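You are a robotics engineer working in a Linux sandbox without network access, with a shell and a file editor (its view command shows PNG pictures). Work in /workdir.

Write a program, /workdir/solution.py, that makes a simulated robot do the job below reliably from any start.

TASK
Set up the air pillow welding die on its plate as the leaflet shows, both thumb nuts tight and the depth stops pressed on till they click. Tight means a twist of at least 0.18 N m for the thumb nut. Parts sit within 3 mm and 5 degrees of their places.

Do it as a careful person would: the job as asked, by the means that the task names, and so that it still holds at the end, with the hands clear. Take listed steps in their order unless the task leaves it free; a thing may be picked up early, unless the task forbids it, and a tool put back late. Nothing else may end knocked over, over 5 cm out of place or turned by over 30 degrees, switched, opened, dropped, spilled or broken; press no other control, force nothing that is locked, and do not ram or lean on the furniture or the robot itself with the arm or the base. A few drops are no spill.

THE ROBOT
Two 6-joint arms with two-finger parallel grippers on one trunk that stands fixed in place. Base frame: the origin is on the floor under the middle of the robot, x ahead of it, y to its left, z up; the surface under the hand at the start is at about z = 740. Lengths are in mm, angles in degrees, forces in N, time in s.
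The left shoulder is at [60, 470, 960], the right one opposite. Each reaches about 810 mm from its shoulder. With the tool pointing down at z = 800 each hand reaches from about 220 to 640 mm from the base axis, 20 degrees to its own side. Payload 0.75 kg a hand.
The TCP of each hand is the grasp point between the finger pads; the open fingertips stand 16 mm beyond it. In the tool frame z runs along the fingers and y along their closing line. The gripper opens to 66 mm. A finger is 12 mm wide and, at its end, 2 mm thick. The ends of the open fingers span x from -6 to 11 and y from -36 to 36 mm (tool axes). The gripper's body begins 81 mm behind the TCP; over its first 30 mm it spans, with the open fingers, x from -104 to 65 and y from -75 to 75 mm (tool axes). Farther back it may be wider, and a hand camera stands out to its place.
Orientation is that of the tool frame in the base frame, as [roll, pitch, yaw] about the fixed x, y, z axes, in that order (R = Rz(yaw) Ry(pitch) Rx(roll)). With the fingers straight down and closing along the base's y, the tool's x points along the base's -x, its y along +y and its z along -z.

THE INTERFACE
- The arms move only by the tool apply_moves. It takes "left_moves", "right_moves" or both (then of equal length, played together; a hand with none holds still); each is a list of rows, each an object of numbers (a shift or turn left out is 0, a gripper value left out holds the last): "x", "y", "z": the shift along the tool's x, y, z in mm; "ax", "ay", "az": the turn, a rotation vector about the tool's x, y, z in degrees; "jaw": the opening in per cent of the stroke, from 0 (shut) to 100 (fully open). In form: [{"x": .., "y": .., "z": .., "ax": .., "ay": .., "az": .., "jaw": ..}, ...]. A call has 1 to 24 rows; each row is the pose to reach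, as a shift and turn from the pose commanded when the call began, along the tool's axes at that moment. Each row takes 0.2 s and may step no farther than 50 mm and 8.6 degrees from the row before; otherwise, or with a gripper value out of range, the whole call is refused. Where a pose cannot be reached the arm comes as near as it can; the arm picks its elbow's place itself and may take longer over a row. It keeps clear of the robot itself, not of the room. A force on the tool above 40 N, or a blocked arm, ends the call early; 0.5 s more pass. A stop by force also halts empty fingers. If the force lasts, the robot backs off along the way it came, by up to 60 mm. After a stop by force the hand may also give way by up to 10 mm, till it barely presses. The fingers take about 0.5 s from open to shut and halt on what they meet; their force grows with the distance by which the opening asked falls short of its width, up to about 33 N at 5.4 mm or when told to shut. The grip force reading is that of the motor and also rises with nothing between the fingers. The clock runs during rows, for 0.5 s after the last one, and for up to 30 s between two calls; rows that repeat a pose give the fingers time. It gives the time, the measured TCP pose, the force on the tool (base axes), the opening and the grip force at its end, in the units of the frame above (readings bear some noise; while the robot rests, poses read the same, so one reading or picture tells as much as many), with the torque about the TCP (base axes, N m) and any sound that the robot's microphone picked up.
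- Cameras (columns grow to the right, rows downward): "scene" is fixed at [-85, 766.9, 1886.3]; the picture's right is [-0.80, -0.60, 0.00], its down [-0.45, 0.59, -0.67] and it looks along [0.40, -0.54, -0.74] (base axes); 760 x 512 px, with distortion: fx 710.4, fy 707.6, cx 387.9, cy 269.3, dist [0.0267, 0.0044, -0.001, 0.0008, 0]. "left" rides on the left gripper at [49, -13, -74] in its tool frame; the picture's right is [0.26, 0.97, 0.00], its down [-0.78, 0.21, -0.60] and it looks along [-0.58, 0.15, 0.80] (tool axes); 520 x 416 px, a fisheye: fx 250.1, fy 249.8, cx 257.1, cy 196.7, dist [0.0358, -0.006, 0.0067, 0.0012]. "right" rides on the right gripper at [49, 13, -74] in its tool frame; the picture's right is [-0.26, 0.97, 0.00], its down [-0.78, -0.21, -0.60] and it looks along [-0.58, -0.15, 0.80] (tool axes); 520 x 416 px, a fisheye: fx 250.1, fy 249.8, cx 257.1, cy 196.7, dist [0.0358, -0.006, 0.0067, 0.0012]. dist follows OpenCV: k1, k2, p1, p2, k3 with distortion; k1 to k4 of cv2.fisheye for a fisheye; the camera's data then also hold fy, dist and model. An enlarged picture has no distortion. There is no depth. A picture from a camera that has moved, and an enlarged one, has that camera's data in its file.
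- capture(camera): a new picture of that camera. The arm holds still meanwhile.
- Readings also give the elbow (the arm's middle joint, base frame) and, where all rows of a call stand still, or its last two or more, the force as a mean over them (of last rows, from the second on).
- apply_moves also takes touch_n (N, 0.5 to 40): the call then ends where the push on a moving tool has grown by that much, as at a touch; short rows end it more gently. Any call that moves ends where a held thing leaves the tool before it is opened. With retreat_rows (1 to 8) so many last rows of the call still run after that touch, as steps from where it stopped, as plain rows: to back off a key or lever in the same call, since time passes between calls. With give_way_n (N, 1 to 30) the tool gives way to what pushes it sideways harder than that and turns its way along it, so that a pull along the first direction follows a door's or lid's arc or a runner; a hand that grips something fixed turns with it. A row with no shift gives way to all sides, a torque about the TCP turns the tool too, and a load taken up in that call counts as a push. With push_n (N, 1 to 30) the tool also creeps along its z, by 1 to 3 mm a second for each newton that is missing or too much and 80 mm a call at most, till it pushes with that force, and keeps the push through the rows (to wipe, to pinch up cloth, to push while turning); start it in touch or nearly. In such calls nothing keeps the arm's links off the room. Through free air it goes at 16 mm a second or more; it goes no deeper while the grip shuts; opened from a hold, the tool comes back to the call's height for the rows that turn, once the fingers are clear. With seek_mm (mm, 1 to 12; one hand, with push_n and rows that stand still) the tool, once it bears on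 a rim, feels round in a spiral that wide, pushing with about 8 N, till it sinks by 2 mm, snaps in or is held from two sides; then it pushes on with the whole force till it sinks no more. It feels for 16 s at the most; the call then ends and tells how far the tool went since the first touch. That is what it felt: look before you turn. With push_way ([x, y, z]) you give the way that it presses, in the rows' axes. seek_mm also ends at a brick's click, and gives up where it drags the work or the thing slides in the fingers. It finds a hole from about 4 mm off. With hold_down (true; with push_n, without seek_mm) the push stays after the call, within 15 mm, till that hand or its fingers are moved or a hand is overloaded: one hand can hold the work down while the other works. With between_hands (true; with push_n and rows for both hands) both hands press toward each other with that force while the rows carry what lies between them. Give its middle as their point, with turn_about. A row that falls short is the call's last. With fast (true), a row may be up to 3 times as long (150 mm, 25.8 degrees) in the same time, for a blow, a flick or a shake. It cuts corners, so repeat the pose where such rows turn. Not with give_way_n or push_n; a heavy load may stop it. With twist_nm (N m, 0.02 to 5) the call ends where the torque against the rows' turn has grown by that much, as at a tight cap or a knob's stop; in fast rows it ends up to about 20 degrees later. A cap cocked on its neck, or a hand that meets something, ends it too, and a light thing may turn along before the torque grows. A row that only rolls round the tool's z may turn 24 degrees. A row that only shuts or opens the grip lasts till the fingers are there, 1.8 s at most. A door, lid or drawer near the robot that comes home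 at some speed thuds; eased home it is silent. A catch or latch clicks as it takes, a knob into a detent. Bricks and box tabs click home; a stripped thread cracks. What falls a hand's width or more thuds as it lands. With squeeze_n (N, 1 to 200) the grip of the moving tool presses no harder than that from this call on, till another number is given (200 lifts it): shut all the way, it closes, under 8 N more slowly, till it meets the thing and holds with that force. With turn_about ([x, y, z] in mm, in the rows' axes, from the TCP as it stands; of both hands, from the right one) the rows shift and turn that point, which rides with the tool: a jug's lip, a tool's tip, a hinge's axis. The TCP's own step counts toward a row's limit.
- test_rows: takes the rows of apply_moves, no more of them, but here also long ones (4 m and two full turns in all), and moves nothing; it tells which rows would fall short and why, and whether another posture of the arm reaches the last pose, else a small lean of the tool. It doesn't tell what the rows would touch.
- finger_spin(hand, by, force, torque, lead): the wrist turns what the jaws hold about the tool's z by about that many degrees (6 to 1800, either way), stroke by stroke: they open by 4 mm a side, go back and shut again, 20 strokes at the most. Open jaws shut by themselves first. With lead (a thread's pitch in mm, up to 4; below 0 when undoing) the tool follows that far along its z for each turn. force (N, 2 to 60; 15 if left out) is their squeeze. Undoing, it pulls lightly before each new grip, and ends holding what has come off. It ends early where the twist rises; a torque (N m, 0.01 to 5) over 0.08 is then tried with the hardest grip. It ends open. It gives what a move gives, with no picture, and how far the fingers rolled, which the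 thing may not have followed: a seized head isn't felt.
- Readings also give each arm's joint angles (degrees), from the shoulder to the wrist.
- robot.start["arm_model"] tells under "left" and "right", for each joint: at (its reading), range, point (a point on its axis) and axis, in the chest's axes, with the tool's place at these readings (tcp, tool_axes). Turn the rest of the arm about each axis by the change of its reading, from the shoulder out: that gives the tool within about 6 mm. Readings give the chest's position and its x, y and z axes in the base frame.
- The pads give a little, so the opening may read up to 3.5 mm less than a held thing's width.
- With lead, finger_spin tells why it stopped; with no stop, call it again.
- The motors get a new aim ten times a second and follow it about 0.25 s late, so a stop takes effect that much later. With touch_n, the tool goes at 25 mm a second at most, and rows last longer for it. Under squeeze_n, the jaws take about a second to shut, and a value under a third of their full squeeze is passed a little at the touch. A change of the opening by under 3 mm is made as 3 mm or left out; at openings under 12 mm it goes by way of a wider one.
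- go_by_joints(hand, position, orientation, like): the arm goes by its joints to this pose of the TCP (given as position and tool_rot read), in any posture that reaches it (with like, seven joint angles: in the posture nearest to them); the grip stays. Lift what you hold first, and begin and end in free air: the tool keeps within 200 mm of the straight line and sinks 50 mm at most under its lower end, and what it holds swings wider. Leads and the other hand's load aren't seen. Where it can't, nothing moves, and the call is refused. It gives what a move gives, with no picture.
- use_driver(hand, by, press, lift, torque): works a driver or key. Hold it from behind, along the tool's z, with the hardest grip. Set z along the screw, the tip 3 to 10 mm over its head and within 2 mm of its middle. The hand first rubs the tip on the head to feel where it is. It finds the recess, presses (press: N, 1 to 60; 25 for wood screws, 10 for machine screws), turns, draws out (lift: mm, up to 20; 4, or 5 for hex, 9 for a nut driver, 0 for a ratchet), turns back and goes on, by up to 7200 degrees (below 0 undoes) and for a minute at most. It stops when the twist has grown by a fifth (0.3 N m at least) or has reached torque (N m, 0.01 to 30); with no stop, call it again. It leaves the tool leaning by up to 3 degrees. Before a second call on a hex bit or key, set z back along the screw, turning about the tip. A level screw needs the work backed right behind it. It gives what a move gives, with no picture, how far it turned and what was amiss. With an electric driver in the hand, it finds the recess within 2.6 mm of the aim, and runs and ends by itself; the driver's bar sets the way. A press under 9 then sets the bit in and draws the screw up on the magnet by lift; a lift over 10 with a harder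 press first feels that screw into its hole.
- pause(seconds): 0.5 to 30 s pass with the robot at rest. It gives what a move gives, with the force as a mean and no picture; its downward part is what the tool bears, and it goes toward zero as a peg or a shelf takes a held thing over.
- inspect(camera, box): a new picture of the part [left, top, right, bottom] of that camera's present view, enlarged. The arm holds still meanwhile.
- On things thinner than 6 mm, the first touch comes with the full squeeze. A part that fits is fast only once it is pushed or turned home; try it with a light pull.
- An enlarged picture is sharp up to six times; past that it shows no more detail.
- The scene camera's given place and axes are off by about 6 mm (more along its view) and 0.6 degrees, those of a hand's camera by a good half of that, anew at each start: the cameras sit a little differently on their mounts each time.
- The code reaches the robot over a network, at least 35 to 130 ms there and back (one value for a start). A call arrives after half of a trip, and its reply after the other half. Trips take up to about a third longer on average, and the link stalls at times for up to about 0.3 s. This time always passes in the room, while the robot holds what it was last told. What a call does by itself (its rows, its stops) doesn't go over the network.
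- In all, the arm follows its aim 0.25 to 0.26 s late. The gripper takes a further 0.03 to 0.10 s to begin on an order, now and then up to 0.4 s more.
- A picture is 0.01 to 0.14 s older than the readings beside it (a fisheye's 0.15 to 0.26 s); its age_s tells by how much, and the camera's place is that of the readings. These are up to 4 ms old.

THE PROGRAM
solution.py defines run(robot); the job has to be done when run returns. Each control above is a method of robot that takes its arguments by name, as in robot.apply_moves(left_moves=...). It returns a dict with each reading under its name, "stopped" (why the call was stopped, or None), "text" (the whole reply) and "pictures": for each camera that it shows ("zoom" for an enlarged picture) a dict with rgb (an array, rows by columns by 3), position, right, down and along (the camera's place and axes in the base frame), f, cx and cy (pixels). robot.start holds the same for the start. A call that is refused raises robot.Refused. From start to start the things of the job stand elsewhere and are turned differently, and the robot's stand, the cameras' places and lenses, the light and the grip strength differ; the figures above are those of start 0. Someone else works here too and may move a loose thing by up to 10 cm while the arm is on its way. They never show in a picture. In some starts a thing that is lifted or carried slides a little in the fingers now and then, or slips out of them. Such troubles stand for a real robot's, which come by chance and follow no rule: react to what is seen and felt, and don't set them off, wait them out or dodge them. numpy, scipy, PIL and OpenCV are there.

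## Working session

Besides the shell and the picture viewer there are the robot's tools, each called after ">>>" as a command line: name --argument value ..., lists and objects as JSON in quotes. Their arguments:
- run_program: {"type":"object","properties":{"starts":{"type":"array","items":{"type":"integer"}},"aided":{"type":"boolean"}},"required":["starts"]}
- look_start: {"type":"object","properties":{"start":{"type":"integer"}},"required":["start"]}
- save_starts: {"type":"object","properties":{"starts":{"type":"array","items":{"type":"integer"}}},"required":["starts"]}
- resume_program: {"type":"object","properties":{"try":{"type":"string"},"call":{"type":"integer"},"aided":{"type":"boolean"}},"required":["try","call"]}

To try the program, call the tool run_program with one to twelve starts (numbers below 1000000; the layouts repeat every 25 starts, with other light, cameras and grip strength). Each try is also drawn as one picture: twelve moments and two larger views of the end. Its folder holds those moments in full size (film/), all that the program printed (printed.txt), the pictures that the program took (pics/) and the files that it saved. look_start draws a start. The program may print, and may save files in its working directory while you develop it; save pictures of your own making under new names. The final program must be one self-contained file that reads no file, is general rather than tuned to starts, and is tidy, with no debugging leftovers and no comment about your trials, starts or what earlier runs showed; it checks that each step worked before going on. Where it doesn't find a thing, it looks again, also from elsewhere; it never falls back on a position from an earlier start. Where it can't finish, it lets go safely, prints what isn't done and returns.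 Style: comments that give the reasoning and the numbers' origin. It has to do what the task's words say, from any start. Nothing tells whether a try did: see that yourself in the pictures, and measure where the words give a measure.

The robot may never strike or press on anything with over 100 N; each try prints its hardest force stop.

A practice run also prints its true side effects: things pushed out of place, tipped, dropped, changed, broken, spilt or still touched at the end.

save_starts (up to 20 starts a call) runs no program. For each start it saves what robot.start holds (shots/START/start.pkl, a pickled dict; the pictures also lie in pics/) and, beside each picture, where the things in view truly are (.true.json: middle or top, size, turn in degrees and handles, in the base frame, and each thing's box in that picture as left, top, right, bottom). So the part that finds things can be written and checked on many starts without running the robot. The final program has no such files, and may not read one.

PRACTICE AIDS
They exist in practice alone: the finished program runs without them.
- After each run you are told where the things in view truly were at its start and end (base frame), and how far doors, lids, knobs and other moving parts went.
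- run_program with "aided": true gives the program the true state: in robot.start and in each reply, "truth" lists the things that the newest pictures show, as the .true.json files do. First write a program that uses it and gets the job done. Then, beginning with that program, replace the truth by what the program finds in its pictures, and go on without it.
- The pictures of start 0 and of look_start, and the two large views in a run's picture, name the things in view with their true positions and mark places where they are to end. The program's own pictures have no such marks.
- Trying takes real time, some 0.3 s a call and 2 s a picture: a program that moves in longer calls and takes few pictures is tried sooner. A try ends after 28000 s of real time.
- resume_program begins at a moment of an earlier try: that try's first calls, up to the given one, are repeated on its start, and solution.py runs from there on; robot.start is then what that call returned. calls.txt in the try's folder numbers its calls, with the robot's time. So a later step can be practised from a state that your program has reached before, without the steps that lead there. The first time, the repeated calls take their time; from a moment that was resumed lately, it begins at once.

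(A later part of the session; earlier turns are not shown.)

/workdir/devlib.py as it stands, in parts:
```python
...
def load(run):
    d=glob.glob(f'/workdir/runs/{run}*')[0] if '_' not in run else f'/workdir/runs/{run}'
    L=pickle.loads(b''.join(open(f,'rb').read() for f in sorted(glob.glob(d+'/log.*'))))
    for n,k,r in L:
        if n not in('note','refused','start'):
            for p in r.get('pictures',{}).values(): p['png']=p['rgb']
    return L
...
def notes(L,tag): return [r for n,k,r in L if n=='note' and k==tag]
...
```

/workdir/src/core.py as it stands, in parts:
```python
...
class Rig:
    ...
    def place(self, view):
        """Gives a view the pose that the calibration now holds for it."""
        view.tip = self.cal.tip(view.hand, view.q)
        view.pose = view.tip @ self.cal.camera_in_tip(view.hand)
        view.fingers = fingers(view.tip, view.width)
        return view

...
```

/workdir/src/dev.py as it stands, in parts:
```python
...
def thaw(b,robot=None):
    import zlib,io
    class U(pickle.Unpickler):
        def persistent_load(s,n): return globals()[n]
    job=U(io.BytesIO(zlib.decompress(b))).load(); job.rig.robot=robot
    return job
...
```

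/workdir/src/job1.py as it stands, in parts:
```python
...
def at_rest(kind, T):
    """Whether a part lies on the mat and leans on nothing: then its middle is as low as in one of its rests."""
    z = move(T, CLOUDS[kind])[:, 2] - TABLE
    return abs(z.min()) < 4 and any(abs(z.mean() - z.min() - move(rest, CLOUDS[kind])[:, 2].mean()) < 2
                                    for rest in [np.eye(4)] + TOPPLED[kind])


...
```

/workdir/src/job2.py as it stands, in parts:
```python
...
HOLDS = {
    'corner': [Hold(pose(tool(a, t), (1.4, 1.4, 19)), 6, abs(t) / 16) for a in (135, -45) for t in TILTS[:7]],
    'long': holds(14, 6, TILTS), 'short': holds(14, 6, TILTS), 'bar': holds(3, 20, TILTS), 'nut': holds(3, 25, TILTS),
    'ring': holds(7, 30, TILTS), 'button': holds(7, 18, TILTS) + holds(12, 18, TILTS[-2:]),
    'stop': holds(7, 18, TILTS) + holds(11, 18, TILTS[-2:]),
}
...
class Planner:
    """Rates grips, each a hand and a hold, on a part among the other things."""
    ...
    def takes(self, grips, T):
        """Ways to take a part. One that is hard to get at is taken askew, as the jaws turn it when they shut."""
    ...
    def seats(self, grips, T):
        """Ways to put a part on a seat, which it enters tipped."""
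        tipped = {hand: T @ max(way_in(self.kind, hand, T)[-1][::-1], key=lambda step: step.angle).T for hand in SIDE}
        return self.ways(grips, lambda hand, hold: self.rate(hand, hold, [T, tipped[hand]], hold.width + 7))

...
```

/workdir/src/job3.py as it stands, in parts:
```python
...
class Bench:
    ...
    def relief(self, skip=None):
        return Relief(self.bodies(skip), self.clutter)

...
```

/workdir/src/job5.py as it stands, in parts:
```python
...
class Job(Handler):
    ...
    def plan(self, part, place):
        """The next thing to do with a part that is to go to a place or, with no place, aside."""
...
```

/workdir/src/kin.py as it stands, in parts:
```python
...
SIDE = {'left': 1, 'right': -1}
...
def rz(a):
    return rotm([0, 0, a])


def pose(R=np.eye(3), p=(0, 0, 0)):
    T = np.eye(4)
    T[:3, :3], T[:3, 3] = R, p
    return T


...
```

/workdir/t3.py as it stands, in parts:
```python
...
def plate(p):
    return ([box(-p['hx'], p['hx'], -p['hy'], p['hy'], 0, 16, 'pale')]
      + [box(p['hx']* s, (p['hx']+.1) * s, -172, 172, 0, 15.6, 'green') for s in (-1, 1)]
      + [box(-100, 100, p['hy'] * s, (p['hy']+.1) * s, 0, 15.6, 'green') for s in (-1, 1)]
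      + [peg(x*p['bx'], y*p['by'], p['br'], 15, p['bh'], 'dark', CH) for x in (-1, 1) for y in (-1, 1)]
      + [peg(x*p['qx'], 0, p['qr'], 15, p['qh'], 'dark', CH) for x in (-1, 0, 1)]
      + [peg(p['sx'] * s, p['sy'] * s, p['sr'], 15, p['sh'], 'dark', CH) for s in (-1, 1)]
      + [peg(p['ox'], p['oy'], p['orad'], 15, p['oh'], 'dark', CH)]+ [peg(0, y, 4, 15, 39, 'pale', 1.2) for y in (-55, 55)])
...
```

>>> run_program --starts '[37,76,77,78,80,81,89,90,91,92,93,94]'

```text
start 37: the program ran to its end; ended at 1521 s after 1327 calls; force stops 0; side effects: none; picture: runs/043_start37/film.png
truly, at the start (base frame, mm): die plate middle [555.0, 0.0, 759.0], turned -90.0 degrees; corner rule middle [584.0, 226.0, 757.0], turned -77.0 degrees; corner rule middle [537.0, 344.0, 757.0], turned -36.0 degrees; corner rule middle [390.0, -413.0, 757.0], turned -75.0 degrees; corner rule middle [584.0, -435.0, 757.0], turned 106.0 degrees; long rule middle [445.0, 249.0, 757.0], turned 1.0 degrees; short rule middle [471.0, -225.0, 757.0], turned 24.0 degrees; clamp bar middle [526.0, -295.0, 745.0], turned -91.0 degrees; long rule middle [561.0, 295.0, 757.0], turned 0.0 degrees; short rule middle [687.0, -215.0, 757.0], turned 10.0 degrees; clamp bar middle [536.0, -353.0, 745.0], turned -83.0 degrees; valve ring middle [578.0, 431.0, 753.0], turned -110.0 degrees; quilting button middle [398.0, 437.0, 753.0], turned -125.0 degrees; quilting button middle [656.0, 207.0, 753.0], turned -75.0 degrees; quilting button middle [646.0, -288.0, 753.0], turned -106.0 degrees; thumb nut middle [701.0, 327.0, 747.0], turned -115.0 degrees
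truly, at the end (base frame, mm): die plate middle [352.0, 0.0, 759.0], turned -89.0 degrees; corner rule middle [284.0, 121.0, 767.0], turned 91.0 degrees; corner rule middle [417.0, 122.0, 767.0], turned 1.0 degrees; corner rule middle [419.0, -120.0, 767.0], turned -89.0 degrees; corner rule middle [287.0, -121.0, 767.0], turned -179.0 degrees; long rule middle [427.0, 0.0, 767.0], turned 91.0 degrees; short rule middle [352.0, -130.0, 767.0], turned 0.0 degrees; clamp bar middle [352.0, -55.0, 763.0], turned -89.0 degrees; long rule middle [276.0, 1.0, 767.0], turned -90.0 degrees; short rule middle [350.0, 131.0, 767.0], turned 1.0 degrees; clamp bar middle [351.0, 55.0, 763.0], turned 91.0 degrees; valve ring middle [325.0, 99.0, 771.0], turned -172.0 degrees; quilting button middle [352.0, 0.0, 771.0], turned 132.0 degrees; quilting button middle [310.0, 0.0, 771.0], turned 135.0 degrees; quilting button middle [394.0, 0.0, 771.0], turned -147.0 degrees; thumb nut middle [351.0, 55.0, 775.0], turned 124.0 degrees
Trouble: a long has slipped out of the fingers.
Trouble: a nut does not sit in its place.
The die is set up.

start 76: the program ran to its end; ended at 1611 s after 1317 calls; force stops 0; side effects: none; picture: runs/043_start76/film.png
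truly, at the start (base frame, mm): die plate middle [555.0, 0.0, 759.0], turned -90.0 degrees; corner rule middle [383.0, 369.0, 757.0], turned -58.0 degrees; corner rule middle [537.0, 356.0, 757.0], turned 14.0 degrees; corner rule middle [446.0, -384.0, 757.0], turned -87.0 degrees; corner rule middle [543.0, -428.0, 757.0], turned 66.0 degrees; long rule middle [572.0, 236.0, 757.0], turned -3.0 degrees; short rule middle [424.0, -213.0, 757.0], turned 1.0 degrees; clamp bar middle [450.0, -274.0, 745.0], turned -69.0 degrees; long rule middle [504.0, 297.0, 757.0], turned -1.0 degrees; short rule middle [611.0, -227.0, 757.0], turned 6.0 degrees; clamp bar middle [525.0, -335.0, 745.0], turned -90.0 degrees; valve ring middle [557.0, 446.0, 753.0], turned -114.0 degrees; quilting button middle [474.0, 426.0, 753.0], turned -88.0 degrees; quilting button middle [695.0, 145.0, 753.0], turned -86.0 degrees; quilting button middle [618.0, -289.0, 753.0], turned -123.0 degrees; thumb nut middle [682.0, 340.0, 747.0], turned -123.0 degrees
truly, at the end (base frame, mm): die plate middle [362.0, -4.0, 759.0], turned -90.0 degrees; corner rule middle [295.0, 118.0, 767.0], turned 90.0 degrees; corner rule middle [428.0, 118.0, 767.0], turned 0.0 degrees; corner rule middle [296.0, -125.0, 767.0], turned -180.0 degrees; corner rule middle [428.0, -125.0, 767.0], turned -90.0 degrees; long rule middle [287.0, -3.0, 767.0], turned -90.0 degrees; short rule middle [363.0, 126.0, 767.0], turned -180.0 degrees; clamp bar middle [361.0, 51.0, 763.0], turned 90.0 degrees; long rule middle [437.0, -3.0, 767.0], turned 90.0 degrees; short rule middle [361.0, -134.0, 767.0], turned 0.0 degrees; clamp bar middle [361.0, -59.0, 763.0], turned -90.0 degrees; valve ring middle [336.0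, 96.0, 771.0], turned 35.0 degrees; quilting button middle [362.0, -4.0, 771.0], turned -50.0 degrees; quilting button middle [320.0, -4.0, 771.0], turned -101.0 degrees; quilting button middle [404.0, -4.0, 771.0], turned -86.0 degrees; thumb nut middle [362.0, 51.0, 775.0], turned 10.0 degrees
Trouble: a corner has slipped out of the fingers.
Trouble: a bar has slipped out of the fingers.
The die is set up.

start 77: the program ran to its end; ended at 1357 s after 1122 calls; force stops 0; side effects: none; picture: runs/043_start77/film.png
truly, at the start (base frame, mm): die plate middle [555.0, 0.0, 759.0], turned -90.0 degrees; corner rule middle [359.0, 232.0, 757.0], turned -67.0 degrees; corner rule middle [577.0, 340.0, 757.0], turned -6.0 degrees; corner rule middle [358.0, -326.0, 757.0], turned -57.0 degrees; corner rule middle [587.0, -414.0, 757.0], turned 59.0 degrees; long rule middle [564.0, 225.0, 757.0], turned 1.0 degrees; short rule middle [450.0, -223.0, 757.0], turned 20.0 degrees; clamp bar middle [596.0, -223.0, 745.0], turned -86.0 degrees; long rule middle [565.0, 292.0, 757.0], turned 2.0 degrees; short rule middle [729.0, -170.0, 757.0], turned -12.0 degrees; clamp bar middle [532.0, -276.0, 745.0], turned -90.0 degrees; valve ring middle [539.0, 430.0, 753.0], turned -98.0 degrees; quilting button middle [450.0, 414.0, 753.0], turned -99.0 degrees; quilting button middle [705.0, 244.0, 753.0], turned -83.0 degrees; quilting button middle [636.0, -311.0, 753.0], turned -58.0 degrees; thumb nut middle [699.0, 316.0, 747.0], turned -95.0 degrees
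truly, at the end (base frame, mm): die plate middle [359.0, -2.0, 759.0], turned -91.0 degrees; corner rule middle [426.0, 119.0, 767.0], turned -1.0 degrees; corner rule middle [293.0, 120.0, 767.0], turned 89.0 degrees; corner rule middle [291.0, -122.0, 767.0], turned 179.0 degrees; corner rule middle [424.0, -123.0, 767.0], turned -91.0 degrees; long rule middle [283.0, 0.0, 767.0], turned -90.0 degrees; short rule middle [361.0, 129.0, 767.0], turned 179.0 degrees; clamp bar middle [358.0, -57.0, 763.0], turned -91.0 degrees; long rule middle [434.0, -2.0, 767.0], turned 89.0 degrees; short rule middle [357.0, -132.0, 767.0], turned 179.0 degrees; clamp bar middle [359.0, 53.0, 763.0], turned 89.0 degrees; valve ring middle [333.0, 98.0, 771.0], turned -131.0 degrees; quilting button middle [359.0, -2.0, 771.0], turned -1.0 degrees; quilting button middle [317.0, -1.0, 771.0], turned 126.0 degrees; quilting button middle [400.0, -2.0, 771.0], turned -17.0 degrees; thumb nut middle [359.0, 53.0, 775.0], turned -47.0 degrees
The die is set up.

start 78: the program ran to its end; ended at 1299 s after 1143 calls; force stops 0; side effects: none; picture: runs/043_start78/film.png
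truly, at the start (base frame, mm): die plate middle [555.0, 0.0, 759.0], turned -90.0 degrees; corner rule middle [364.0, 252.0, 757.0], turned -61.0 degrees; corner rule middle [523.0, 348.0, 757.0], turned -21.0 degrees; corner rule middle [399.0, -345.0, 757.0], turned -111.0 degrees; corner rule middle [522.0, -405.0, 757.0], turned 96.0 degrees; long rule middle [518.0, 225.0, 757.0], turned 8.0 degrees; short rule middle [454.0, -236.0, 757.0], turned -5.0 degrees; clamp bar middle [430.0, -280.0, 745.0], turned -89.0 degrees; long rule middle [559.0, 295.0, 757.0], turned -2.0 degrees; short rule middle [604.0, -219.0, 757.0], turned -3.0 degrees; clamp bar middle [533.0, -328.0, 745.0], turned -99.0 degrees; valve ring middle [622.0, 420.0, 753.0], turned -80.0 degrees; quilting button middle [598.0, 371.0, 753.0], turned -60.0 degrees; quilting button middle [745.0, 258.0, 753.0], turned -77.0 degrees; quilting button middle [656.0, -337.0, 753.0], turned -90.0 degrees; thumb nut middle [742.0, 310.0, 747.0], turned -64.0 degrees
truly, at the end (base frame, mm): die plate middle [365.0, 1.0, 759.0], turned -90.0 degrees; corner rule middle [298.0, 122.0, 767.0], turned 90.0 degrees; corner rule middle [430.0, 123.0, 767.0], turned 0.0 degrees; corner rule middle [299.0, -121.0, 767.0], turned -180.0 degrees; corner rule middle [431.0, -120.0, 767.0], turned -89.0 degrees; long rule middle [289.0, 2.0, 767.0], turned -90.0 degrees; short rule middle [365.0, 131.0, 767.0], turned -180.0 degrees; clamp bar middle [364.0, -55.0, 763.0], turned -90.0 degrees; long rule middle [439.0, 2.0, 767.0], turned 90.0 degrees; short rule middle [364.0, -129.0, 767.0], turned 0.0 degrees; clamp bar middle [364.0, 56.0, 763.0], turned 90.0 degrees; valve ring middle [338.0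, 100.0, 771.0], turned 135.0 degrees; quilting button middle [365.0, 1.0, 771.0], turned 147.0 degrees; quilting button middle [323.0, 1.0, 771.0], turned 126.0 degrees; quilting button middle [407.0, 2.0, 771.0], turned -49.0 degrees; thumb nut middle [365.0, -54.0, 775.0], turned 165.0 degrees
Trouble: a stop is not where it was.
The die is set up.

start 80: the program ran to its end; ended at 1388 s after 1145 calls; force stops 0; side effects: none; picture: runs/043_start80/film.png
truly, at the start (base frame, mm): die plate middle [555.0, 0.0, 759.0], turned -90.0 degrees; corner rule middle [384.0, 330.0, 757.0], turned -66.0 degrees; corner rule middle [549.0, 350.0, 757.0], turned 15.0 degrees; corner rule middle [478.0, -406.0, 757.0], turned -116.0 degrees; corner rule middle [579.0, -409.0, 757.0], turned 106.0 degrees; long rule middle [520.0, 232.0, 757.0], turned -7.0 degrees; short rule middle [391.0, -184.0, 757.0], turned 16.0 degrees; clamp bar middle [465.0, -288.0, 745.0], turned -90.0 degrees; long rule middle [548.0, 295.0, 757.0], turned 2.0 degrees; short rule middle [562.0, -225.0, 757.0], turned 10.0 degrees; clamp bar middle [510.0, -355.0, 745.0], turned -93.0 degrees; valve ring middle [568.0, 432.0, 753.0], turned -80.0 degrees; quilting button middle [491.0, 424.0, 753.0], turned -117.0 degrees; quilting button middle [707.0, 153.0, 753.0], turned -94.0 degrees; quilting button middle [641.0, -225.0, 753.0], turned -71.0 degrees; thumb nut middle [738.0, 325.0, 747.0], turned -111.0 degrees
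truly, at the end (base frame, mm): die plate middle [356.0, 0.0, 759.0], turned -89.0 degrees; corner rule middle [422.0, 122.0, 767.0], turned 1.0 degrees; corner rule middle [289.0, 121.0, 767.0], turned 91.0 degrees; corner rule middle [424.0, -121.0, 767.0], turned -89.0 degrees; corner rule middle [291.0, -122.0, 767.0], turned -179.0 degrees; long rule middle [431.0, 1.0, 767.0], turned 90.0 degrees; short rule middle [355.0, 130.0, 767.0], turned -180.0 degrees; clamp bar middle [356.0, -55.0, 763.0], turned -90.0 degrees; long rule middle [281.0, 1.0, 767.0], turned -89.0 degrees; short rule middle [356.0, -130.0, 767.0], turned 0.0 degrees; clamp bar middle [356.0, 55.0, 763.0], turned -89.0 degrees; valve ring middle [329.0, 99.0, 771.0], turned 97.0 degrees; quilting button middle [356.0, 0.0, 771.0], turned 162.0 degrees; quilting button middle [314.0, 0.0, 771.0], turned -2.0 degrees; quilting button middle [398.0, 0.0, 771.0], turned -108.0 degrees; thumb nut middle [357.0, -55.0, 775.0], turned -111.0 degrees
The die is set up.

start 81: the program ran to its end; ended at 1428 s after 1144 calls; force stops 0; side effects: none; picture: runs/043_start81/film.png
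truly, at the start (base frame, mm): die plate middle [555.0, 0.0, 759.0], turned -90.0 degrees; corner rule middle [410.0, 362.0, 757.0], turned -96.0 degrees; corner rule middle [506.0, 350.0, 757.0], turned -11.0 degrees; corner rule middle [594.0, -447.0, 757.0], turned -90.0 degrees; corner rule middle [451.0, -429.0, 757.0], turned 58.0 degrees; long rule middle [502.0, 234.0, 757.0], turned -8.0 degrees; short rule middle [509.0, -213.0, 757.0], turned -4.0 degrees; clamp bar middle [460.0, -283.0, 745.0], turned -80.0 degrees; long rule middle [554.0, 294.0, 757.0], turned 5.0 degrees; short rule middle [641.0, -232.0, 757.0], turned 2.0 degrees; clamp bar middle [435.0, -345.0, 745.0], turned -81.0 degrees; valve ring middle [579.0, 350.0, 753.0], turned -113.0 degrees; quilting button middle [348.0, 329.0, 753.0], turned -123.0 degrees; quilting button middle [631.0, 227.0, 753.0], turned -88.0 degrees; quilting button middle [557.0, -351.0, 753.0], turned -126.0 degrees; thumb nut middle [688.0, 169.0, 747.0], turned -84.0 degrees
truly, at the end (base frame, mm): die plate middle [359.0, 3.0, 759.0], turned -89.0 degrees; corner rule middle [290.0, 123.0, 767.0], turned 91.0 degrees; corner rule middle [423.0, 125.0, 767.0], turned 1.0 degrees; corner rule middle [427.0, -117.0, 767.0], turned -89.0 degrees; corner rule middle [295.0, -120.0, 767.0], turned -179.0 degrees; long rule middle [434.0, 5.0, 767.0], turned 91.0 degrees; short rule middle [360.0, -127.0, 767.0], turned 1.0 degrees; clamp bar middle [358.0, 58.0, 763.0], turned -89.0 degrees; long rule middle [284.0, 3.0, 767.0], turned -89.0 degrees; short rule middle [355.0, 133.0, 767.0], turned 1.0 degrees; clamp bar middle [360.0, -52.0, 763.0], turned -89.0 degrees; valve ring middle [331.0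, 102.0, 771.0], turned 153.0 degrees; quilting button middle [359.0, 3.0, 771.0], turned -134.0 degrees; quilting button middle [317.0, 2.0, 771.0], turned 104.0 degrees; quilting button middle [401.0, 3.0, 771.0], turned -13.0 degrees; thumb nut middle [358.0, 58.0, 775.0], turned 123.0 degrees
Trouble: a corner has slipped out of the fingers.
The die is set up.

start 89: the program ran to its end; ended at 1351 s after 1136 calls; force stops 0; side effects: none; picture: runs/043_start89/film.png
truly, at the start (base frame, mm): die plate middle [555.0, 0.0, 759.0], turned -90.0 degrees; corner rule middle [409.0, 373.0, 757.0], turned -63.0 degrees; corner rule middle [496.0, 347.0, 757.0], turned 17.0 degrees; corner rule middle [395.0, -375.0, 757.0], turned -118.0 degrees; corner rule middle [475.0, -399.0, 757.0], turned 122.0 degrees; long rule middle [535.0, 220.0, 757.0], turned 6.0 degrees; short rule middle [514.0, -238.0, 757.0], turned -9.0 degrees; clamp bar middle [534.0, -293.0, 745.0], turned -89.0 degrees; long rule middle [500.0, 302.0, 757.0], turned 0.0 degrees; short rule middle [680.0, -216.0, 757.0], turned -14.0 degrees; clamp bar middle [561.0, -337.0, 745.0], turned -89.0 degrees; valve ring middle [625.0, 438.0, 753.0], turned -60.0 degrees; quilting button middle [546.0, 434.0, 753.0], turned -91.0 degrees; quilting button middle [710.0, 213.0, 753.0], turned -110.0 degrees; quilting button middle [755.0, -283.0, 753.0], turned -107.0 degrees; thumb nut middle [646.0, 325.0, 747.0], turned -72.0 degrees
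truly, at the end (base frame, mm): die plate middle [358.0, -1.0, 759.0], turned -89.0 degrees; corner rule middle [290.0, 120.0, 767.0], turned 91.0 degrees; corner rule middle [423.0, 121.0, 767.0], turned 1.0 degrees; corner rule middle [293.0, -123.0, 767.0], turned -179.0 degrees; corner rule middle [425.0, -121.0, 767.0], turned -89.0 degrees; long rule middle [282.0, 0.0, 767.0], turned -89.0 degrees; short rule middle [356.0, 129.0, 767.0], turned 1.0 degrees; clamp bar middle [358.0, -56.0, 763.0], turned -89.0 degrees; long rule middle [432.0, -1.0, 767.0], turned 91.0 degrees; short rule middle [358.0, -131.0, 767.0], turned -179.0 degrees; clamp bar middle [357.0, 54.0, 763.0], turned -89.0 degrees; valve ring middle [330.0, 98.0, 771.0], turned 70.0 degrees; quilting button middle [357.0, -1.0, 771.0], turned 170.0 degrees; quilting button middle [400.0, -1.0, 771.0], turned -93.0 degrees; quilting button middle [316.0, -2.0, 771.0], turned 50.0 degrees; thumb nut middle [358.0, -56.0, 775.0], turned -122.0 degrees
Trouble: a button is not where it was.
The die is set up.

start 90: the program ran to its end; ended at 1677 s after 1368 calls; force stops 0; side effects: none; picture: runs/043_start90/film.png
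truly, at the start (base frame, mm): die plate middle [555.0, 0.0, 759.0], turned -90.0 degrees; corner rule middle [438.0, 357.0, 757.0], turned -119.0 degrees; corner rule middle [517.0, 362.0, 757.0], turned -24.0 degrees; corner rule middle [370.0, -275.0, 757.0], turned -101.0 degrees; corner rule middle [508.0, -410.0, 757.0], turned 128.0 degrees; long rule middle [503.0, 218.0, 757.0], turned 6.0 degrees; short rule middle [493.0, -236.0, 757.0], turned -9.0 degrees; clamp bar middle [506.0, -288.0, 745.0], turned -96.0 degrees; long rule middle [522.0, 280.0, 757.0], turned -6.0 degrees; short rule middle [620.0, -232.0, 757.0], turned 17.0 degrees; clamp bar middle [502.0, -344.0, 745.0], turned -84.0 degrees; valve ring middle [574.0, 450.0, 753.0], turned -83.0 degrees; quilting button middle [578.0, 373.0, 753.0], turned -92.0 degrees; quilting button middle [664.0, 296.0, 753.0], turned -127.0 degrees; quilting button middle [615.0, -316.0, 753.0], turned -105.0 degrees; thumb nut middle [682.0, 340.0, 747.0], turned -102.0 degrees
truly, at the end (base frame, mm): die plate middle [364.0, 2.0, 759.0], turned -89.0 degrees; corner rule middle [296.0, 122.0, 767.0], turned 91.0 degrees; corner rule middle [429.0, 124.0, 767.0], turned 1.0 degrees; corner rule middle [432.0, -118.0, 767.0], turned -89.0 degrees; corner rule middle [299.0, -120.0, 767.0], turned -179.0 degrees; long rule middle [289.0, 3.0, 767.0], turned -89.0 degrees; short rule middle [366.0, -128.0, 767.0], turned -179.0 degrees; clamp bar middle [364.0, -54.0, 763.0], turned -89.0 degrees; long rule middle [439.0, 3.0, 767.0], turned 91.0 degrees; short rule middle [362.0, 132.0, 767.0], turned 1.0 degrees; clamp bar middle [363.0, 57.0, 763.0], turned -89.0 degrees; valve ring middle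 [336.0, 101.0, 771.0], turned 127.0 degrees; quilting button middle [364.0, 2.0, 771.0], turned 89.0 degrees; quilting button middle [322.0, 2.0, 771.0], turned 60.0 degrees; quilting button middle [406.0, 3.0, 771.0], turned -65.0 degrees; thumb nut middle [363.0, 57.0, 775.0], turned -5.0 degrees
Trouble: the fingers have missed a corner.
Trouble: a short has slipped out of the fingers.
The die is set up.

start 91: the program ran to its end; ended at 1454 s after 1221 calls; force stops 0; side effects: none; picture: runs/043_start91/film.png
truly, at the start (base frame, mm): die plate middle [555.0, 0.0, 759.0], turned -90.0 degrees; corner rule middle [454.0, 358.0, 757.0], turned -82.0 degrees; corner rule middle [515.0, 362.0, 757.0], turned -18.0 degrees; corner rule middle [393.0, -415.0, 757.0], turned -73.0 degrees; corner rule middle [508.0, -410.0, 757.0], turned 61.0 degrees; long rule middle [463.0, 228.0, 757.0], turned -13.0 degrees; short rule middle [370.0, -159.0, 757.0], turned -37.0 degrees; clamp bar middle [529.0, -296.0, 745.0], turned -92.0 degrees; long rule middle [545.0, 297.0, 757.0], turned 6.0 degrees; short rule middle [528.0, -230.0, 757.0], turned -21.0 degrees; clamp bar middle [422.0, -352.0, 745.0], turned -94.0 degrees; valve ring middle [606.0, 422.0, 753.0], turned -111.0 degrees; quilting button middle [490.0, 443.0, 753.0], turned -57.0 degrees; quilting button middle [667.0, 248.0, 753.0], turned -73.0 degrees; quilting button middle [642.0, -223.0, 753.0], turned -59.0 degrees; thumb nut middle [707.0, 250.0, 747.0], turned -89.0 degrees
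truly, at the end (base frame, mm): die plate middle [353.0, 0.0, 759.0], turned -90.0 degrees; corner rule middle [287.0, 122.0, 767.0], turned 90.0 degrees; corner rule middle [420.0, 121.0, 767.0], turned 0.0 degrees; corner rule middle [287.0, -121.0, 767.0], turned 180.0 degrees; corner rule middle [419.0, -121.0, 767.0], turned -90.0 degrees; long rule middle [428.0, 1.0, 767.0], turned 90.0 degrees; short rule middle [352.0, -130.0, 767.0], turned -180.0 degrees; clamp bar middle [353.0, 56.0, 763.0], turned -90.0 degrees; long rule middle [278.0, 0.0, 767.0], turned -90.0 degrees; short rule middle [353.0, 130.0, 767.0], turned 0.0 degrees; clamp bar middle [353.0, -55.0, 763.0], turned 90.0 degrees; valve ring middle [327.0, 99.0, 771.0], turned 105.0 degrees; quilting button middle [353.0, 1.0, 771.0], turned -152.0 degrees; quilting button middle [312.0, 0.0, 771.0], turned 137.0 degrees; quilting button middle [395.0, 0.0, 771.0], turned -99.0 degrees; thumb nut middle [354.0, 55.0, 775.0], turned 111.0 degrees
Trouble: a corner is not where it was.
The die is set up.

start 92: the program ran to its end; ended at 2125 s after 1691 calls; force stops 0; side effects: none; picture: runs/043_start92/film.png
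truly, at the start (base frame, mm): die plate middle [555.0, 0.0, 759.0], turned -90.0 degrees; corner rule middle [362.0, 255.0, 757.0], turned -65.0 degrees; corner rule middle [480.0, 338.0, 757.0], turned -4.0 degrees; corner rule middle [429.0, -390.0, 757.0], turned -112.0 degrees; corner rule middle [496.0, -433.0, 757.0], turned 116.0 degrees; long rule middle [540.0, 238.0, 757.0], turned 4.0 degrees; short rule middle [484.0, -218.0, 757.0], turned 3.0 degrees; clamp bar middle [459.0, -277.0, 745.0], turned -87.0 degrees; long rule middle [540.0, 292.0, 757.0], turned -2.0 degrees; short rule middle [611.0, -234.0, 757.0], turned 14.0 degrees; clamp bar middle [493.0, -324.0, 745.0], turned -90.0 degrees; valve ring middle [422.0, 361.0, 753.0], turned -59.0 degrees; quilting button middle [509.0, 463.0, 753.0], turned -116.0 degrees; quilting button middle [673.0, 214.0, 753.0], turned -70.0 degrees; quilting button middle [686.0, -191.0, 753.0], turned -84.0 degrees; thumb nut middle [736.0, 302.0, 747.0], turned -105.0 degrees
truly, at the end (base frame, mm): die plate middle [354.0, 2.0, 759.0], turned -89.0 degrees; corner rule middle [417.0, 125.0, 767.0], turned 1.0 degrees; corner rule middle [285.0, 122.0, 767.0], turned 91.0 degrees; corner rule middle [422.0, -118.0, 767.0], turned -89.0 degrees; corner rule middle [290.0, -121.0, 767.0], turned -179.0 degrees; long rule middle [428.0, 5.0, 767.0], turned 91.0 degrees; short rule middle [356.0, -128.0, 767.0], turned -179.0 degrees; clamp bar middle [354.0, -54.0, 763.0], turned 91.0 degrees; long rule middle [278.0, 2.0, 767.0], turned -89.0 degrees; short rule middle [349.0, 132.0, 767.0], turned 1.0 degrees; clamp bar middle [352.0, 57.0, 763.0], turned -89.0 degrees; valve ring middle [325.0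, 101.0, 771.0], turned 114.0 degrees; quilting button middle [354.0, 2.0, 771.0], turned -160.0 degrees; quilting button middle [395.0, 3.0, 771.0], turned -35.0 degrees; quilting button middle [311.0, 1.0, 771.0], turned 62.0 degrees; thumb nut middle [355.0, -53.0, 775.0], turned 113.0 degrees
Trouble: a long has slipped out of the fingers.
Trouble: a short has slipped out of the fingers.
Trouble: a short has slipped out of the fingers.
Trouble: a short has slipped out of the fingers.
Trouble: a short has slipped out of the fingers.
The die is set up.

start 93: the program ran to its end; ended at 1480 s after 1268 calls; force stops 0; side effects: none; picture: runs/043_start93/film.png
truly, at the start (base frame, mm): die plate middle [555.0, 0.0, 759.0], turned -90.0 degrees; corner rule middle [383.0, 362.0, 757.0], turned -117.0 degrees; corner rule middle [545.0, 358.0, 757.0], turned 8.0 degrees; corner rule middle [408.0, -390.0, 757.0], turned -76.0 degrees; corner rule middle [553.0, -417.0, 757.0], turned 108.0 degrees; long rule middle [478.0, 217.0, 757.0], turned 10.0 degrees; short rule middle [455.0, -224.0, 757.0], turned 1.0 degrees; clamp bar middle [507.0, -270.0, 745.0], turned -83.0 degrees; long rule middle [533.0, 282.0, 757.0], turned 0.0 degrees; short rule middle [673.0, -226.0, 757.0], turned 9.0 degrees; clamp bar middle [519.0, -360.0, 745.0], turned -87.0 degrees; valve ring middle [646.0, 455.0, 753.0], turned -126.0 degrees; quilting button middle [447.0, 379.0, 753.0], turned -87.0 degrees; quilting button middle [687.0, 134.0, 753.0], turned -77.0 degrees; quilting button middle [552.0, -199.0, 753.0], turned -92.0 degrees; thumb nut middle [703.0, 261.0, 747.0], turned -76.0 degrees
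truly, at the end (base frame, mm): die plate middle [356.0, -2.0, 759.0], turned -91.0 degrees; corner rule middle [290.0, 120.0, 767.0], turned 89.0 degrees; corner rule middle [423.0, 119.0, 767.0], turned -1.0 degrees; corner rule middle [421.0, -124.0, 767.0], turned -91.0 degrees; corner rule middle [288.0, -123.0, 767.0], turned 179.0 degrees; long rule middle [280.0, 0.0, 767.0], turned -91.0 degrees; short rule middle [358.0, 128.0, 767.0], turned 0.0 degrees; clamp bar middle [355.0, -56.0, 763.0], turned -90.0 degrees; long rule middle [431.0, -2.0, 767.0], turned 89.0 degrees; short rule middle [354.0, -132.0, 767.0], turned 0.0 degrees; clamp bar middle [356.0, 53.0, 763.0], turned 89.0 degrees; valve ring middle [331.0, 98.0, 771.0], turned -126.0 degrees; quilting button middle [356.0, -2.0, 771.0], turned 144.0 degrees; quilting button middle [314.0, -1.0, 771.0], turned 1.0 degrees; quilting button middle [398.0, -2.0, 771.0], turned -62.0 degrees; thumb nut middle [355.0, -57.0, 775.0], turned -68.0 degrees
Trouble: a ring has slipped out of the fingers.
Trouble: a ring is not to be found.
The die is set up.

start 94: the program ran to its end; ended at 1344 s after 1098 calls; force stops 0; side effects: none; picture: runs/043_start94/film.png
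truly, at the start (base frame, mm): die plate middle [555.0, 0.0, 759.0], turned -90.0 degrees; corner rule middle [406.0, 359.0, 757.0], turned -101.0 degrees; corner rule middle [491.0, 364.0, 757.0], turned 13.0 degrees; corner rule middle [453.0, -435.0, 757.0], turned -88.0 degrees; corner rule middle [513.0, -401.0, 757.0], turned 114.0 degrees; long rule middle [437.0, 227.0, 757.0], turned -15.0 degrees; short rule middle [389.0, -215.0, 757.0], turned -6.0 degrees; clamp bar middle [510.0, -258.0, 745.0], turned -88.0 degrees; long rule middle [488.0, 294.0, 757.0], turned -5.0 degrees; short rule middle [666.0, -234.0, 757.0], turned -20.0 degrees; clamp bar middle [495.0, -312.0, 745.0], turned -96.0 degrees; valve ring middle [472.0, 456.0, 753.0], turned -95.0 degrees; quilting button middle [347.0, 404.0, 753.0], turned -99.0 degrees; quilting button middle [686.0, 160.0, 753.0], turned -88.0 degrees; quilting button middle [674.0, -336.0, 753.0], turned -72.0 degrees; thumb nut middle [599.0, 237.0, 747.0], turned -96.0 degrees
truly, at the end (base frame, mm): die plate middle [363.0, 1.0, 759.0], turned -89.0 degrees; corner rule middle [295.0, 121.0, 767.0], turned 91.0 degrees; corner rule middle [428.0, 123.0, 767.0], turned 1.0 degrees; corner rule middle [430.0, -120.0, 767.0], turned -89.0 degrees; corner rule middle [298.0, -122.0, 767.0], turned -179.0 degrees; long rule middle [437.0, 3.0, 767.0], turned 91.0 degrees; short rule middle [361.0, 131.0, 767.0], turned -180.0 degrees; clamp bar middle [361.0, 56.0, 763.0], turned -89.0 degrees; long rule middle [287.0, 1.0, 767.0], turned -89.0 degrees; short rule middle [364.0, -130.0, 767.0], turned -179.0 degrees; clamp bar middle [363.0, -55.0, 763.0], turned -90.0 degrees; valve ring middle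 [335.0, 100.0, 771.0], turned -137.0 degrees; quilting button middle [363.0, 1.0, 771.0], turned -157.0 degrees; quilting button middle [320.0, 0.0, 771.0], turned 127.0 degrees; quilting button middle [404.0, 1.0, 771.0], turned -102.0 degrees; thumb nut middle [362.0, 56.0, 775.0], turned -7.0 degrees
The die is set up.
```

```bash
cd /workdir && cat t43_topple.txt; ls runs/043_start92; cat t39.py; cat devlib.py | head -40
```

```text
('042_start37', 'p2') corner [568. 192. 758. -74.  81. -67.] far 579.0 ['c', 'c', 'R', 'R', 'R', 'R', 'R'] [380. 340. 740.   0.   0. 135.] 4
('039_start33', 'p10') button [747. 230. 749.  -4.  90.   4.] far 728.0 ['INF'] [747. 230. 749.  -4.  90.   4.] 1
('042_start30', 'p13') nut [791. 313. 754.  99. 150.   0.] far 748.0 ['R', 'R', 'R', 'R', 'R', 'R', 'R'] [ 464.  344.  759.   52. -126.   22.] 21
('042_start60', 'p6') short [ 386. -266.  749.  -94.   43.  -35.] far 385.0 ['R', 'R', 'R', 'R', 'R', 'R', 'R'] [ 371. -269.  749.  -46. -111.   92.] 52
('042_start37', 'p2') corner [615. 184. 765. 105. -64.  16.] far 625.0 ['c', 'c', 'R', 'R', 'R', 'R', 'R'] [ 400.  340.  740.   -0.   -0. -135.] 5
('039_start44', 'p15') stop [ 681. -327.  764.  118.  136.    0.] far 637.0 ['c', 'c', 'c', 'c', 'seat'] [520.   0. 740.   0.   0.  40.] 4
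('042_start61', 'p14') nut [784. 281. 752.  21.  88. -21.] far 748.0 ['INF'] [784. 281. 752.  21.  88. -21.] 1
('bar', 'c seat') 13; ('button', 'INF') 1; ('button', 'c c seat') 7; ('button', 'c seat') 18; ('corner', 'R c seat') 7; ('corner', 'c c R R R R R') 2; ('corner', 'c seat') 25; ('long', 'R c seat') 1; ('long', 'c c seat') 2; ('long', 'c seat') 22; ('nut', 'INF') 1; ('nut', 'R R R R R R R') 1; ('nut', 'R c c seat') 1; ('nut', 'R seat') 1; ('nut', 'c c c seat') 6; ('nut', 'c c seat') 6; ('nut', 'c seat') 3; ('ring', 'c seat') 5; ('short', 'R R R R R R R') 1; ('short', 'R c seat') 2; ('short', 'c c seat') 8; ('short', 'c seat') 1; ('stop', 'c c c c seat') 1; ('stop', 'c c c seat') 8; ('stop', 'c c seat') 4; ('stop', 'c seat') 3; calls.txt
film
film.png
log.00
log.01
log.02
log.03
pics
printed.txt
solution.py
exec(open('devlib.py').read())
for d in sorted(glob.glob('runs/'+sys.argv[1]+'*')):
    L=load(d.split('/')[1]); last=None; wait=0
    for n,k,r in L:
        if n not in('note','refused','start') and 'left_position' in r: last=r
        if n=='note' and k=='plan': plan=r
        if n=='note' and k=='trouble':
            if r['text'].startswith(('no ','a pose')) or 'not to be found' in r['text'] or 'on its pin' in r['text']: continue
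            print(d[5:],r['call'],r['text'],'| from',plan.get('T',np.eye(4))[:2,3].round(),plan['hand'],'tilt',plan.get('tilt'),'hand at',last[plan['hand']+'_position']); wait=1
        if wait and n=='note' and k=='close': print('     close',r['colour'],r['at'],r['found'][0],round(r['found'][1],2),None if r.get('T') is None else (r['T'][:3,3].round(),r['T'][:3,2].round(2)))
        if n=='note' and k=='plan': wait=0
import sys,json,glob,time
for _f in ['kin','vis','core']+sorted(f.split('/')[-1][:-3] for f in glob.glob('/workdir/src/job*.py'))+['dev']: exec(compile(open(f'/workdir/src/{_f}.py').read(),_f,'exec'))
np.set_printoptions(suppress=True,linewidth=200,precision=2)
def loadpic(p):
    c=json.load(open(p[:-4]+'.json')); c['rgb']=cv2.imread(p)[:,:,::-1]; return c
def draw(view,P,sc=1,col=(0,0,255),im=None):
    if im is None: im=cv2.resize(np.clip(view.rgb[:,:,::-1],0,255).astype(np.uint8),None,fx=sc,fy=sc,interpolation=cv2.INTER_CUBIC)
    for u in (view.project(P)+.5)*sc-.5: cv2.circle(im,(int(round(u[0]*8)),int(round(u[1]*8))),6,col,-1,cv2.LINE_AA,3)
    return im
def grid(ims,n,out='/workdir/pics/a.png'):
    h=max(i.shape[0] for i in ims); w=max(i.shape[1] for i in ims)
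    ims=[np.pad(i,((0,h-i.shape[0]),(0,w-i.shape[1]),(0,0))) for i in ims]
    while len(ims)%n: ims.append(np.zeros_like(ims[0]))
    cv2.imwrite(out,np.vstack([np.hstack(ims[i:i+n]) for i in range(0,len(ims),n)]))
def pics(L,tag=None,hand=None):
    out=[];t=None
    for i,(n,k,r,c) in enumerate(L):
        if n=='mark': t=k; continue
        if 'left_position' in r: last=r
        if n in('capture','inspect') and (tag is None or t==tag) and (hand is None or k['camera']==hand):
            out.append((k['camera'],list(r['pictures'].values())[0],last,i))
    return out
def fingers_at(T,width):
    return [(FINGERS[s],T@pose(p=(3.6,s*width/2,16))) for s in (-1,1)]
def show(fit,k=0,sc=2):
    view,Q,uv,n=fit.seen[k]
    im=cv2.resize(np.clip(view.rgb[:,:,::-1],0,255).astype(np.uint8),None,fx=sc,fy=sc,interpolation=cv2.INTER_CUBIC)
    at=view.project(move(fit.T,Q)); r=((at-uv)*n).sum(1)
    for a,u,e in zip(at,uv,r):
        cv2.circle(im,tuple(np.round(((a+.5)*sc-.5)*8).astype(int)),8,(0,255,255) if abs(e)<0.7 else (0,0,255),-1,cv2.LINE_AA,3)
    return im
def load(run):
    d=glob.glob(f'/workdir/runs/{run}*')[0] if '_' not in run else f'/workdir/runs/{run}'
    L=pickle.loads(b''.join(open(f,'rb').read() for f in sorted(glob.glob(d+'/log.*'))))
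    for n,k,r in L:
        if n not in('note','refused','start'):
            for p in r.get('pictures',{}).values(): p['png']=p['rgb']
    return L
def pic(r):
    p=dict(list(r['pictures'].values())[0]); p['rgb']=cv2.imdecode(p['png'],1); return p
```

View /workdir/runs/043_start92/film.png

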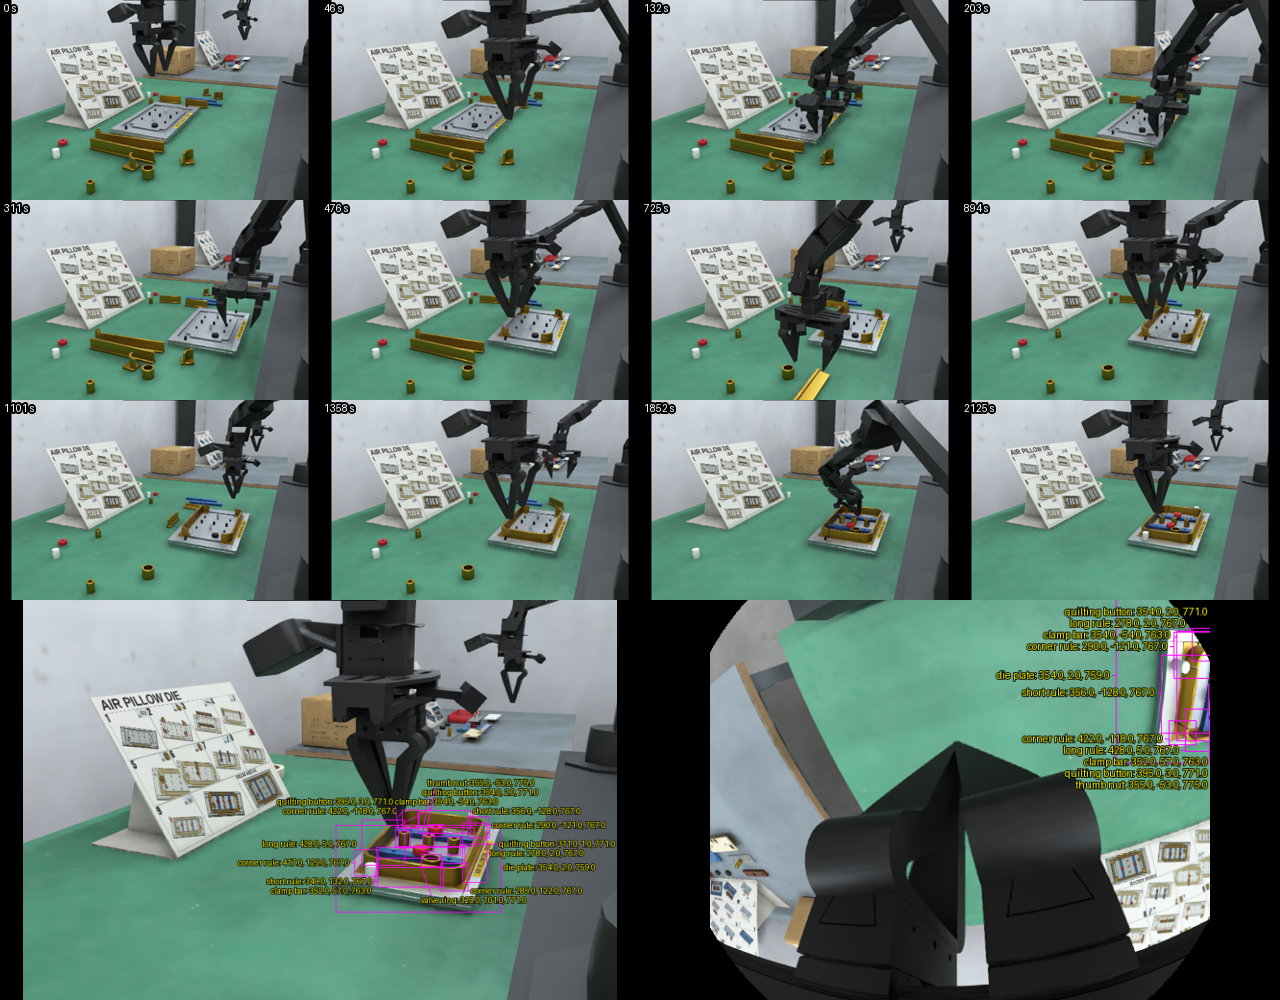

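```bash
cd /workdir && cat > t44.py <<'E'
exec(open('devlib.py').read())
for d in sorted(glob.glob('runs/'+sys.argv[1]+'*')):
    L=load(d.split('/')[1])
    t=[round(sorted(k['felt'])[-2],2) for k in notes(L,'tighten')]
    p=notes(L,'press'); cl=[k['force'] for k in p if k['heard']]
    heard=[(r['n'],r['heard']) for n,k,r in L if n not in('note','refused','start') and r.get('heard')]
    print(d[5:],'nuts',t,'click at',cl,'heard',heard, 'refused',sum(n=='refused' for n,k,r in L),flush=True)
    del L
E
python t44.py 043; python t39.py 043
```

```text
043_start37 nuts [np.float64(0.49), np.float64(0.35)] click at [12, 24] heard [(1275, 'snap'), (1325, 'snap')] refused 0
043_start76 nuts [np.float64(0.36), np.float64(0.31)] click at [20] heard [(1276, 'snap'), (1315, 'snap')] refused 0
043_start77 nuts [np.float64(0.38), np.float64(0.4)] click at [24] heard [(1079, 'snap'), (1120, 'snap')] refused 0
043_start78 nuts [np.float64(0.34), np.float64(0.32)] click at [28, 20] heard [(1092, 'snap'), (1141, 'snap')] refused 0
043_start80 nuts [np.float64(0.35), np.float64(0.42)] click at [16, 20] heard [(1096, 'snap'), (1143, 'snap')] refused 0
043_start81 nuts [np.float64(0.32), np.float64(0.32)] click at [16, 16] heard [(1102, 'snap'), (1142, 'snap')] refused 0
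043_start89 nuts [np.float64(0.34), np.float64(0.43)] click at [24, 24] heard [(1092, 'snap'), (1134, 'snap')] refused 0
043_start90 nuts [np.float64(0.37), np.float64(0.37)] click at [20, 16] heard [(1312, 'snap'), (1366, 'snap')] refused 0
043_start91 nuts [np.float64(0.32), np.float64(0.34)] click at [20, 24] heard [(1171, 'snap'), (1219, 'snap')] refused 0
043_start92 nuts [np.float64(0.45), np.float64(0.36)] click at [24, 20] heard [(1626, 'snap'), (1689, 'snap')] refused 0
043_start93 nuts [np.float64(0.31), np.float64(0.36)] click at [24, 12] heard [(1219, 'snap'), (1266, 'snap')] refused 0
043_start94 nuts [np.float64(0.38), np.float64(0.35)] click at [20, 24] heard [(1048, 'snap'), (1096, 'snap')] refused 0
043_start37 427 a long has slipped out of the fingers | from [452. 248.] left tilt -8 hand at [456.6, 251.0, 829.0]
     close brass [452.95 247.03 740.  ] long 0.94 (array([452., 248., 740.]), array([-0.,  0.,  1.]))
043_start37 940 a nut does not sit in its place | from [710. 326.] left tilt 24 hand at [356.2, 54.9, 858.8]
     close red [370.  56. 758.] nut 0.98 (array([361.,  56., 777.]), array([0.83, 0.2 , 0.52]))
043_start76 345 a corner has slipped out of the fingers | from [ 449. -382.] right tilt 0 hand at [449.8, -383.4, 829.8]
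     close brass [ 451. -383.  740.] corner 0.87 (array([ 451., -382.,  740.]), array([ 0., -0.,  1.]))
043_start76 853 a bar has slipped out of the fingers | from [ 452. -272.] right tilt -8 hand at [447.4, -98.5, 821.8]
     close blue [ 457. -132.  758.] bar 0.89 (array([ 455., -137.,  758.]), array([ 0.05, -0.  ,  1.  ]))
043_start78 985 a stop is not where it was | from [667. 339.] left tilt 16 hand at [671.3, 338.9, 822.1]
     close pale [762. 349. 740.] stop 1.0 (array([757., 349., 740.]), array([0., 0., 1.]))
043_start81 290 a corner has slipped out of the fingers | from [411. 360.] left tilt 0 hand at [407.9, 359.2, 829.4]
     close brass [411. 359. 740.] corner 0.91 (array([410., 359., 740.]), array([-0.,  0.,  1.]))
043_start89 696 a button is not where it was | from [ 757. -283.] right tilt 44 hand at [745.9, -282.0, 819.6]
     close brass [ 724. -242.  740.] button 0.98 (array([ 721., -243.,  740.]), array([-0.,  0.,  1.]))
043_start90 334 the fingers have missed a corner | from [436. 355.] left tilt 0 hand at [441.3, 356.6, 771.0]
     close brass [508.18 346.32 740.  ] corner 0.93 (array([507., 347., 741.]), array([ 0., -0.,  1.]))
043_start90 601 a short has slipped out of the fingers | from [ 491. -240.] right tilt -32 hand at [526.6, -7.5, 833.3]
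     close brass [484.56  -4.43 740.  ] short 0.94 (array([500.,  -3., 750.]), array([-0.98, -0.09, -0.19]))
043_start91 393 a corner is not where it was | from [ 398. -416.] right tilt 0 hand at [398.1, -414.5, 829.9]
     close brass [ 440.35 -481.41  740.  ] corner 0.89 (array([ 440., -480.,  740.]), array([ 0., -0.,  1.]))
043_start92 442 a long has slipped out of the fingers | from [542. 288.] left tilt -8 hand at [547.3, 291.8, 834.6]
     close brass [541.97 262.52 740.  ] long 0.99 (array([538., 278., 749.]), array([ 0.02, -0.98, -0.19]))
043_start92 709 a short has slipped out of the fingers | from [ 480. -224.] right tilt -24 hand at [492.9, -214.2, 824.8]
     close brass [ 480.02 -226.52  740.  ] short 0.95 (array([ 479., -225.,  740.]), array([-0.,  0.,  1.]))
043_start92 794 a short has slipped out of the fingers | from [ 479. -225.] right tilt -24 hand at [492.9, -216.1, 825.2]
     close brass [ 477.92 -199.26  740.  ] short 0.97 (array([ 476., -216.,  750.]), array([ 0.06,  0.98, -0.19]))
043_start92 906 a short has slipped out of the fingers | from [499.   0.] left tilt -24 hand at [499.6, 13.9, 827.2]
     close brass [501.   0. 740.] short 0.87 (array([498.,   0., 740.]), array([0., 0., 1.]))
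043_start92 1026 a short has slipped out of the fingers | from [ 476. -216.] right tilt 63 hand at [485.8, -198.7, 820.3]
     close brass [ 476.9  -207.18  740.  ] short 0.98 (array([ 475., -223.,  750.]), array([ 0.02,  0.98, -0.19]))
043_start93 601 a ring has slipped out of the fingers | from [644. 462.] left tilt -8 hand at [642.7, 452.4, 821.8]
     close brass [561. 467. 740.] ring 0.13 (array([559., 465., 740.]), array([-0., -0.,  1.]))
     close brass [559. 466. 740.] ring 0.14 (array([556., 465., 740.]), array([0., 0., 1.]))
     close brass [858.27 424.86 740.  ] ring 0.26 (array([878., 441., 755.]), array([ 0.01, -1.  , -0.  ]))
     close brass [557. 463. 740.] ring 0.15 (array([556., 465., 740.]), array([0., 0., 1.]))
     close brass [ 775.2 -100.4  740. ] None 0.0 None
     close brass [842.59 416.74 740.  ] ring 0.23 (array([884., 427., 756.]), array([ 0.37, -0.93, -0.03]))
     close brass [577.5 534.5 740. ] ring 0.79 (array([574., 531., 740.]), array([-0., -0.,  1.]))
```

```bash
cd /workdir && cat > t45.py <<'E'
exec(open('devlib.py').read())
cks=pickle.load(open('cks.pkl','rb'))
job=thaw(cks['042_start37','p2']); place=[p for p in job.places if not p.done][0]
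print([(p.kind,p.T[:3,3].round()) for p in job.loose], place.kind, place.T[:3,3], job.cal.x[30:])
part=[p for p in job.loose if p.kind==place.kind][0]
part.T=pose(rz(135),(380,340,740))
planner=Planner(job.cal,job.relief(part),part.kind)
grips=[(h,hold) for h in SIDE for hold in HOLDS[part.kind]]
print(at_rest(part.kind,part.T),len(planner.takes(grips,part.T)),len(planner.seats(grips,job.cal.plate()@place.T)))
c=job.plan(part,place); print(c.cost)
print({(h,g.tilt):round(w.cost,1) for (h,g),w in planner.takes(grips,part.T).items()})
print({(h,g.tilt):round(w.cost,1) for (h,g),w in planner.seats(grips,job.cal.plate()@place.T).items()})
E
python t45.py
```

```text
[('long', array([567., 294., 742.])), ('long', array([452., 248., 742.])), ('short', array([ 479., -226.,  740.])), ('short', array([ 691., -218.,  740.])), ('ring', array([587., 430., 740.])), ('button', array([ 653., -290.,  740.])), ('button', array([665., 205., 740.])), ('button', array([405., 436., 740.])), ('bar', array([ 543., -356.,  740.])), ('bar', array([ 534., -297.,  740.])), ('nut', array([ 695., -274.,  740.])), ('nut', array([710., 326., 740.])), ('stop', array([ 704., -344.,  740.])), ('stop', array([637., 412., 740.])), ('corner', array([634., 142., 741.]))] corner [  66. -121.   10.] [360.06   1.02   0.71]
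True 14 6
62.390935644393856
{('left', 0): np.float64(0.1), ('left', -6): np.float64(0.8), ('left', 6): np.float64(0.9), ('left', -11): np.float64(1.9), ('left', 11): np.float64(1.9), ('left', -17): np.float64(3.2), ('left', 17): np.float64(3.0)}
{('right', 0): np.float64(0.2), ('right', -6): np.float64(0.8), ('right', 6): np.float64(0.8), ('right', -11): np.float64(1.7), ('right', 11): np.float64(1.8), ('right', -17): np.float64(2.9)}
```

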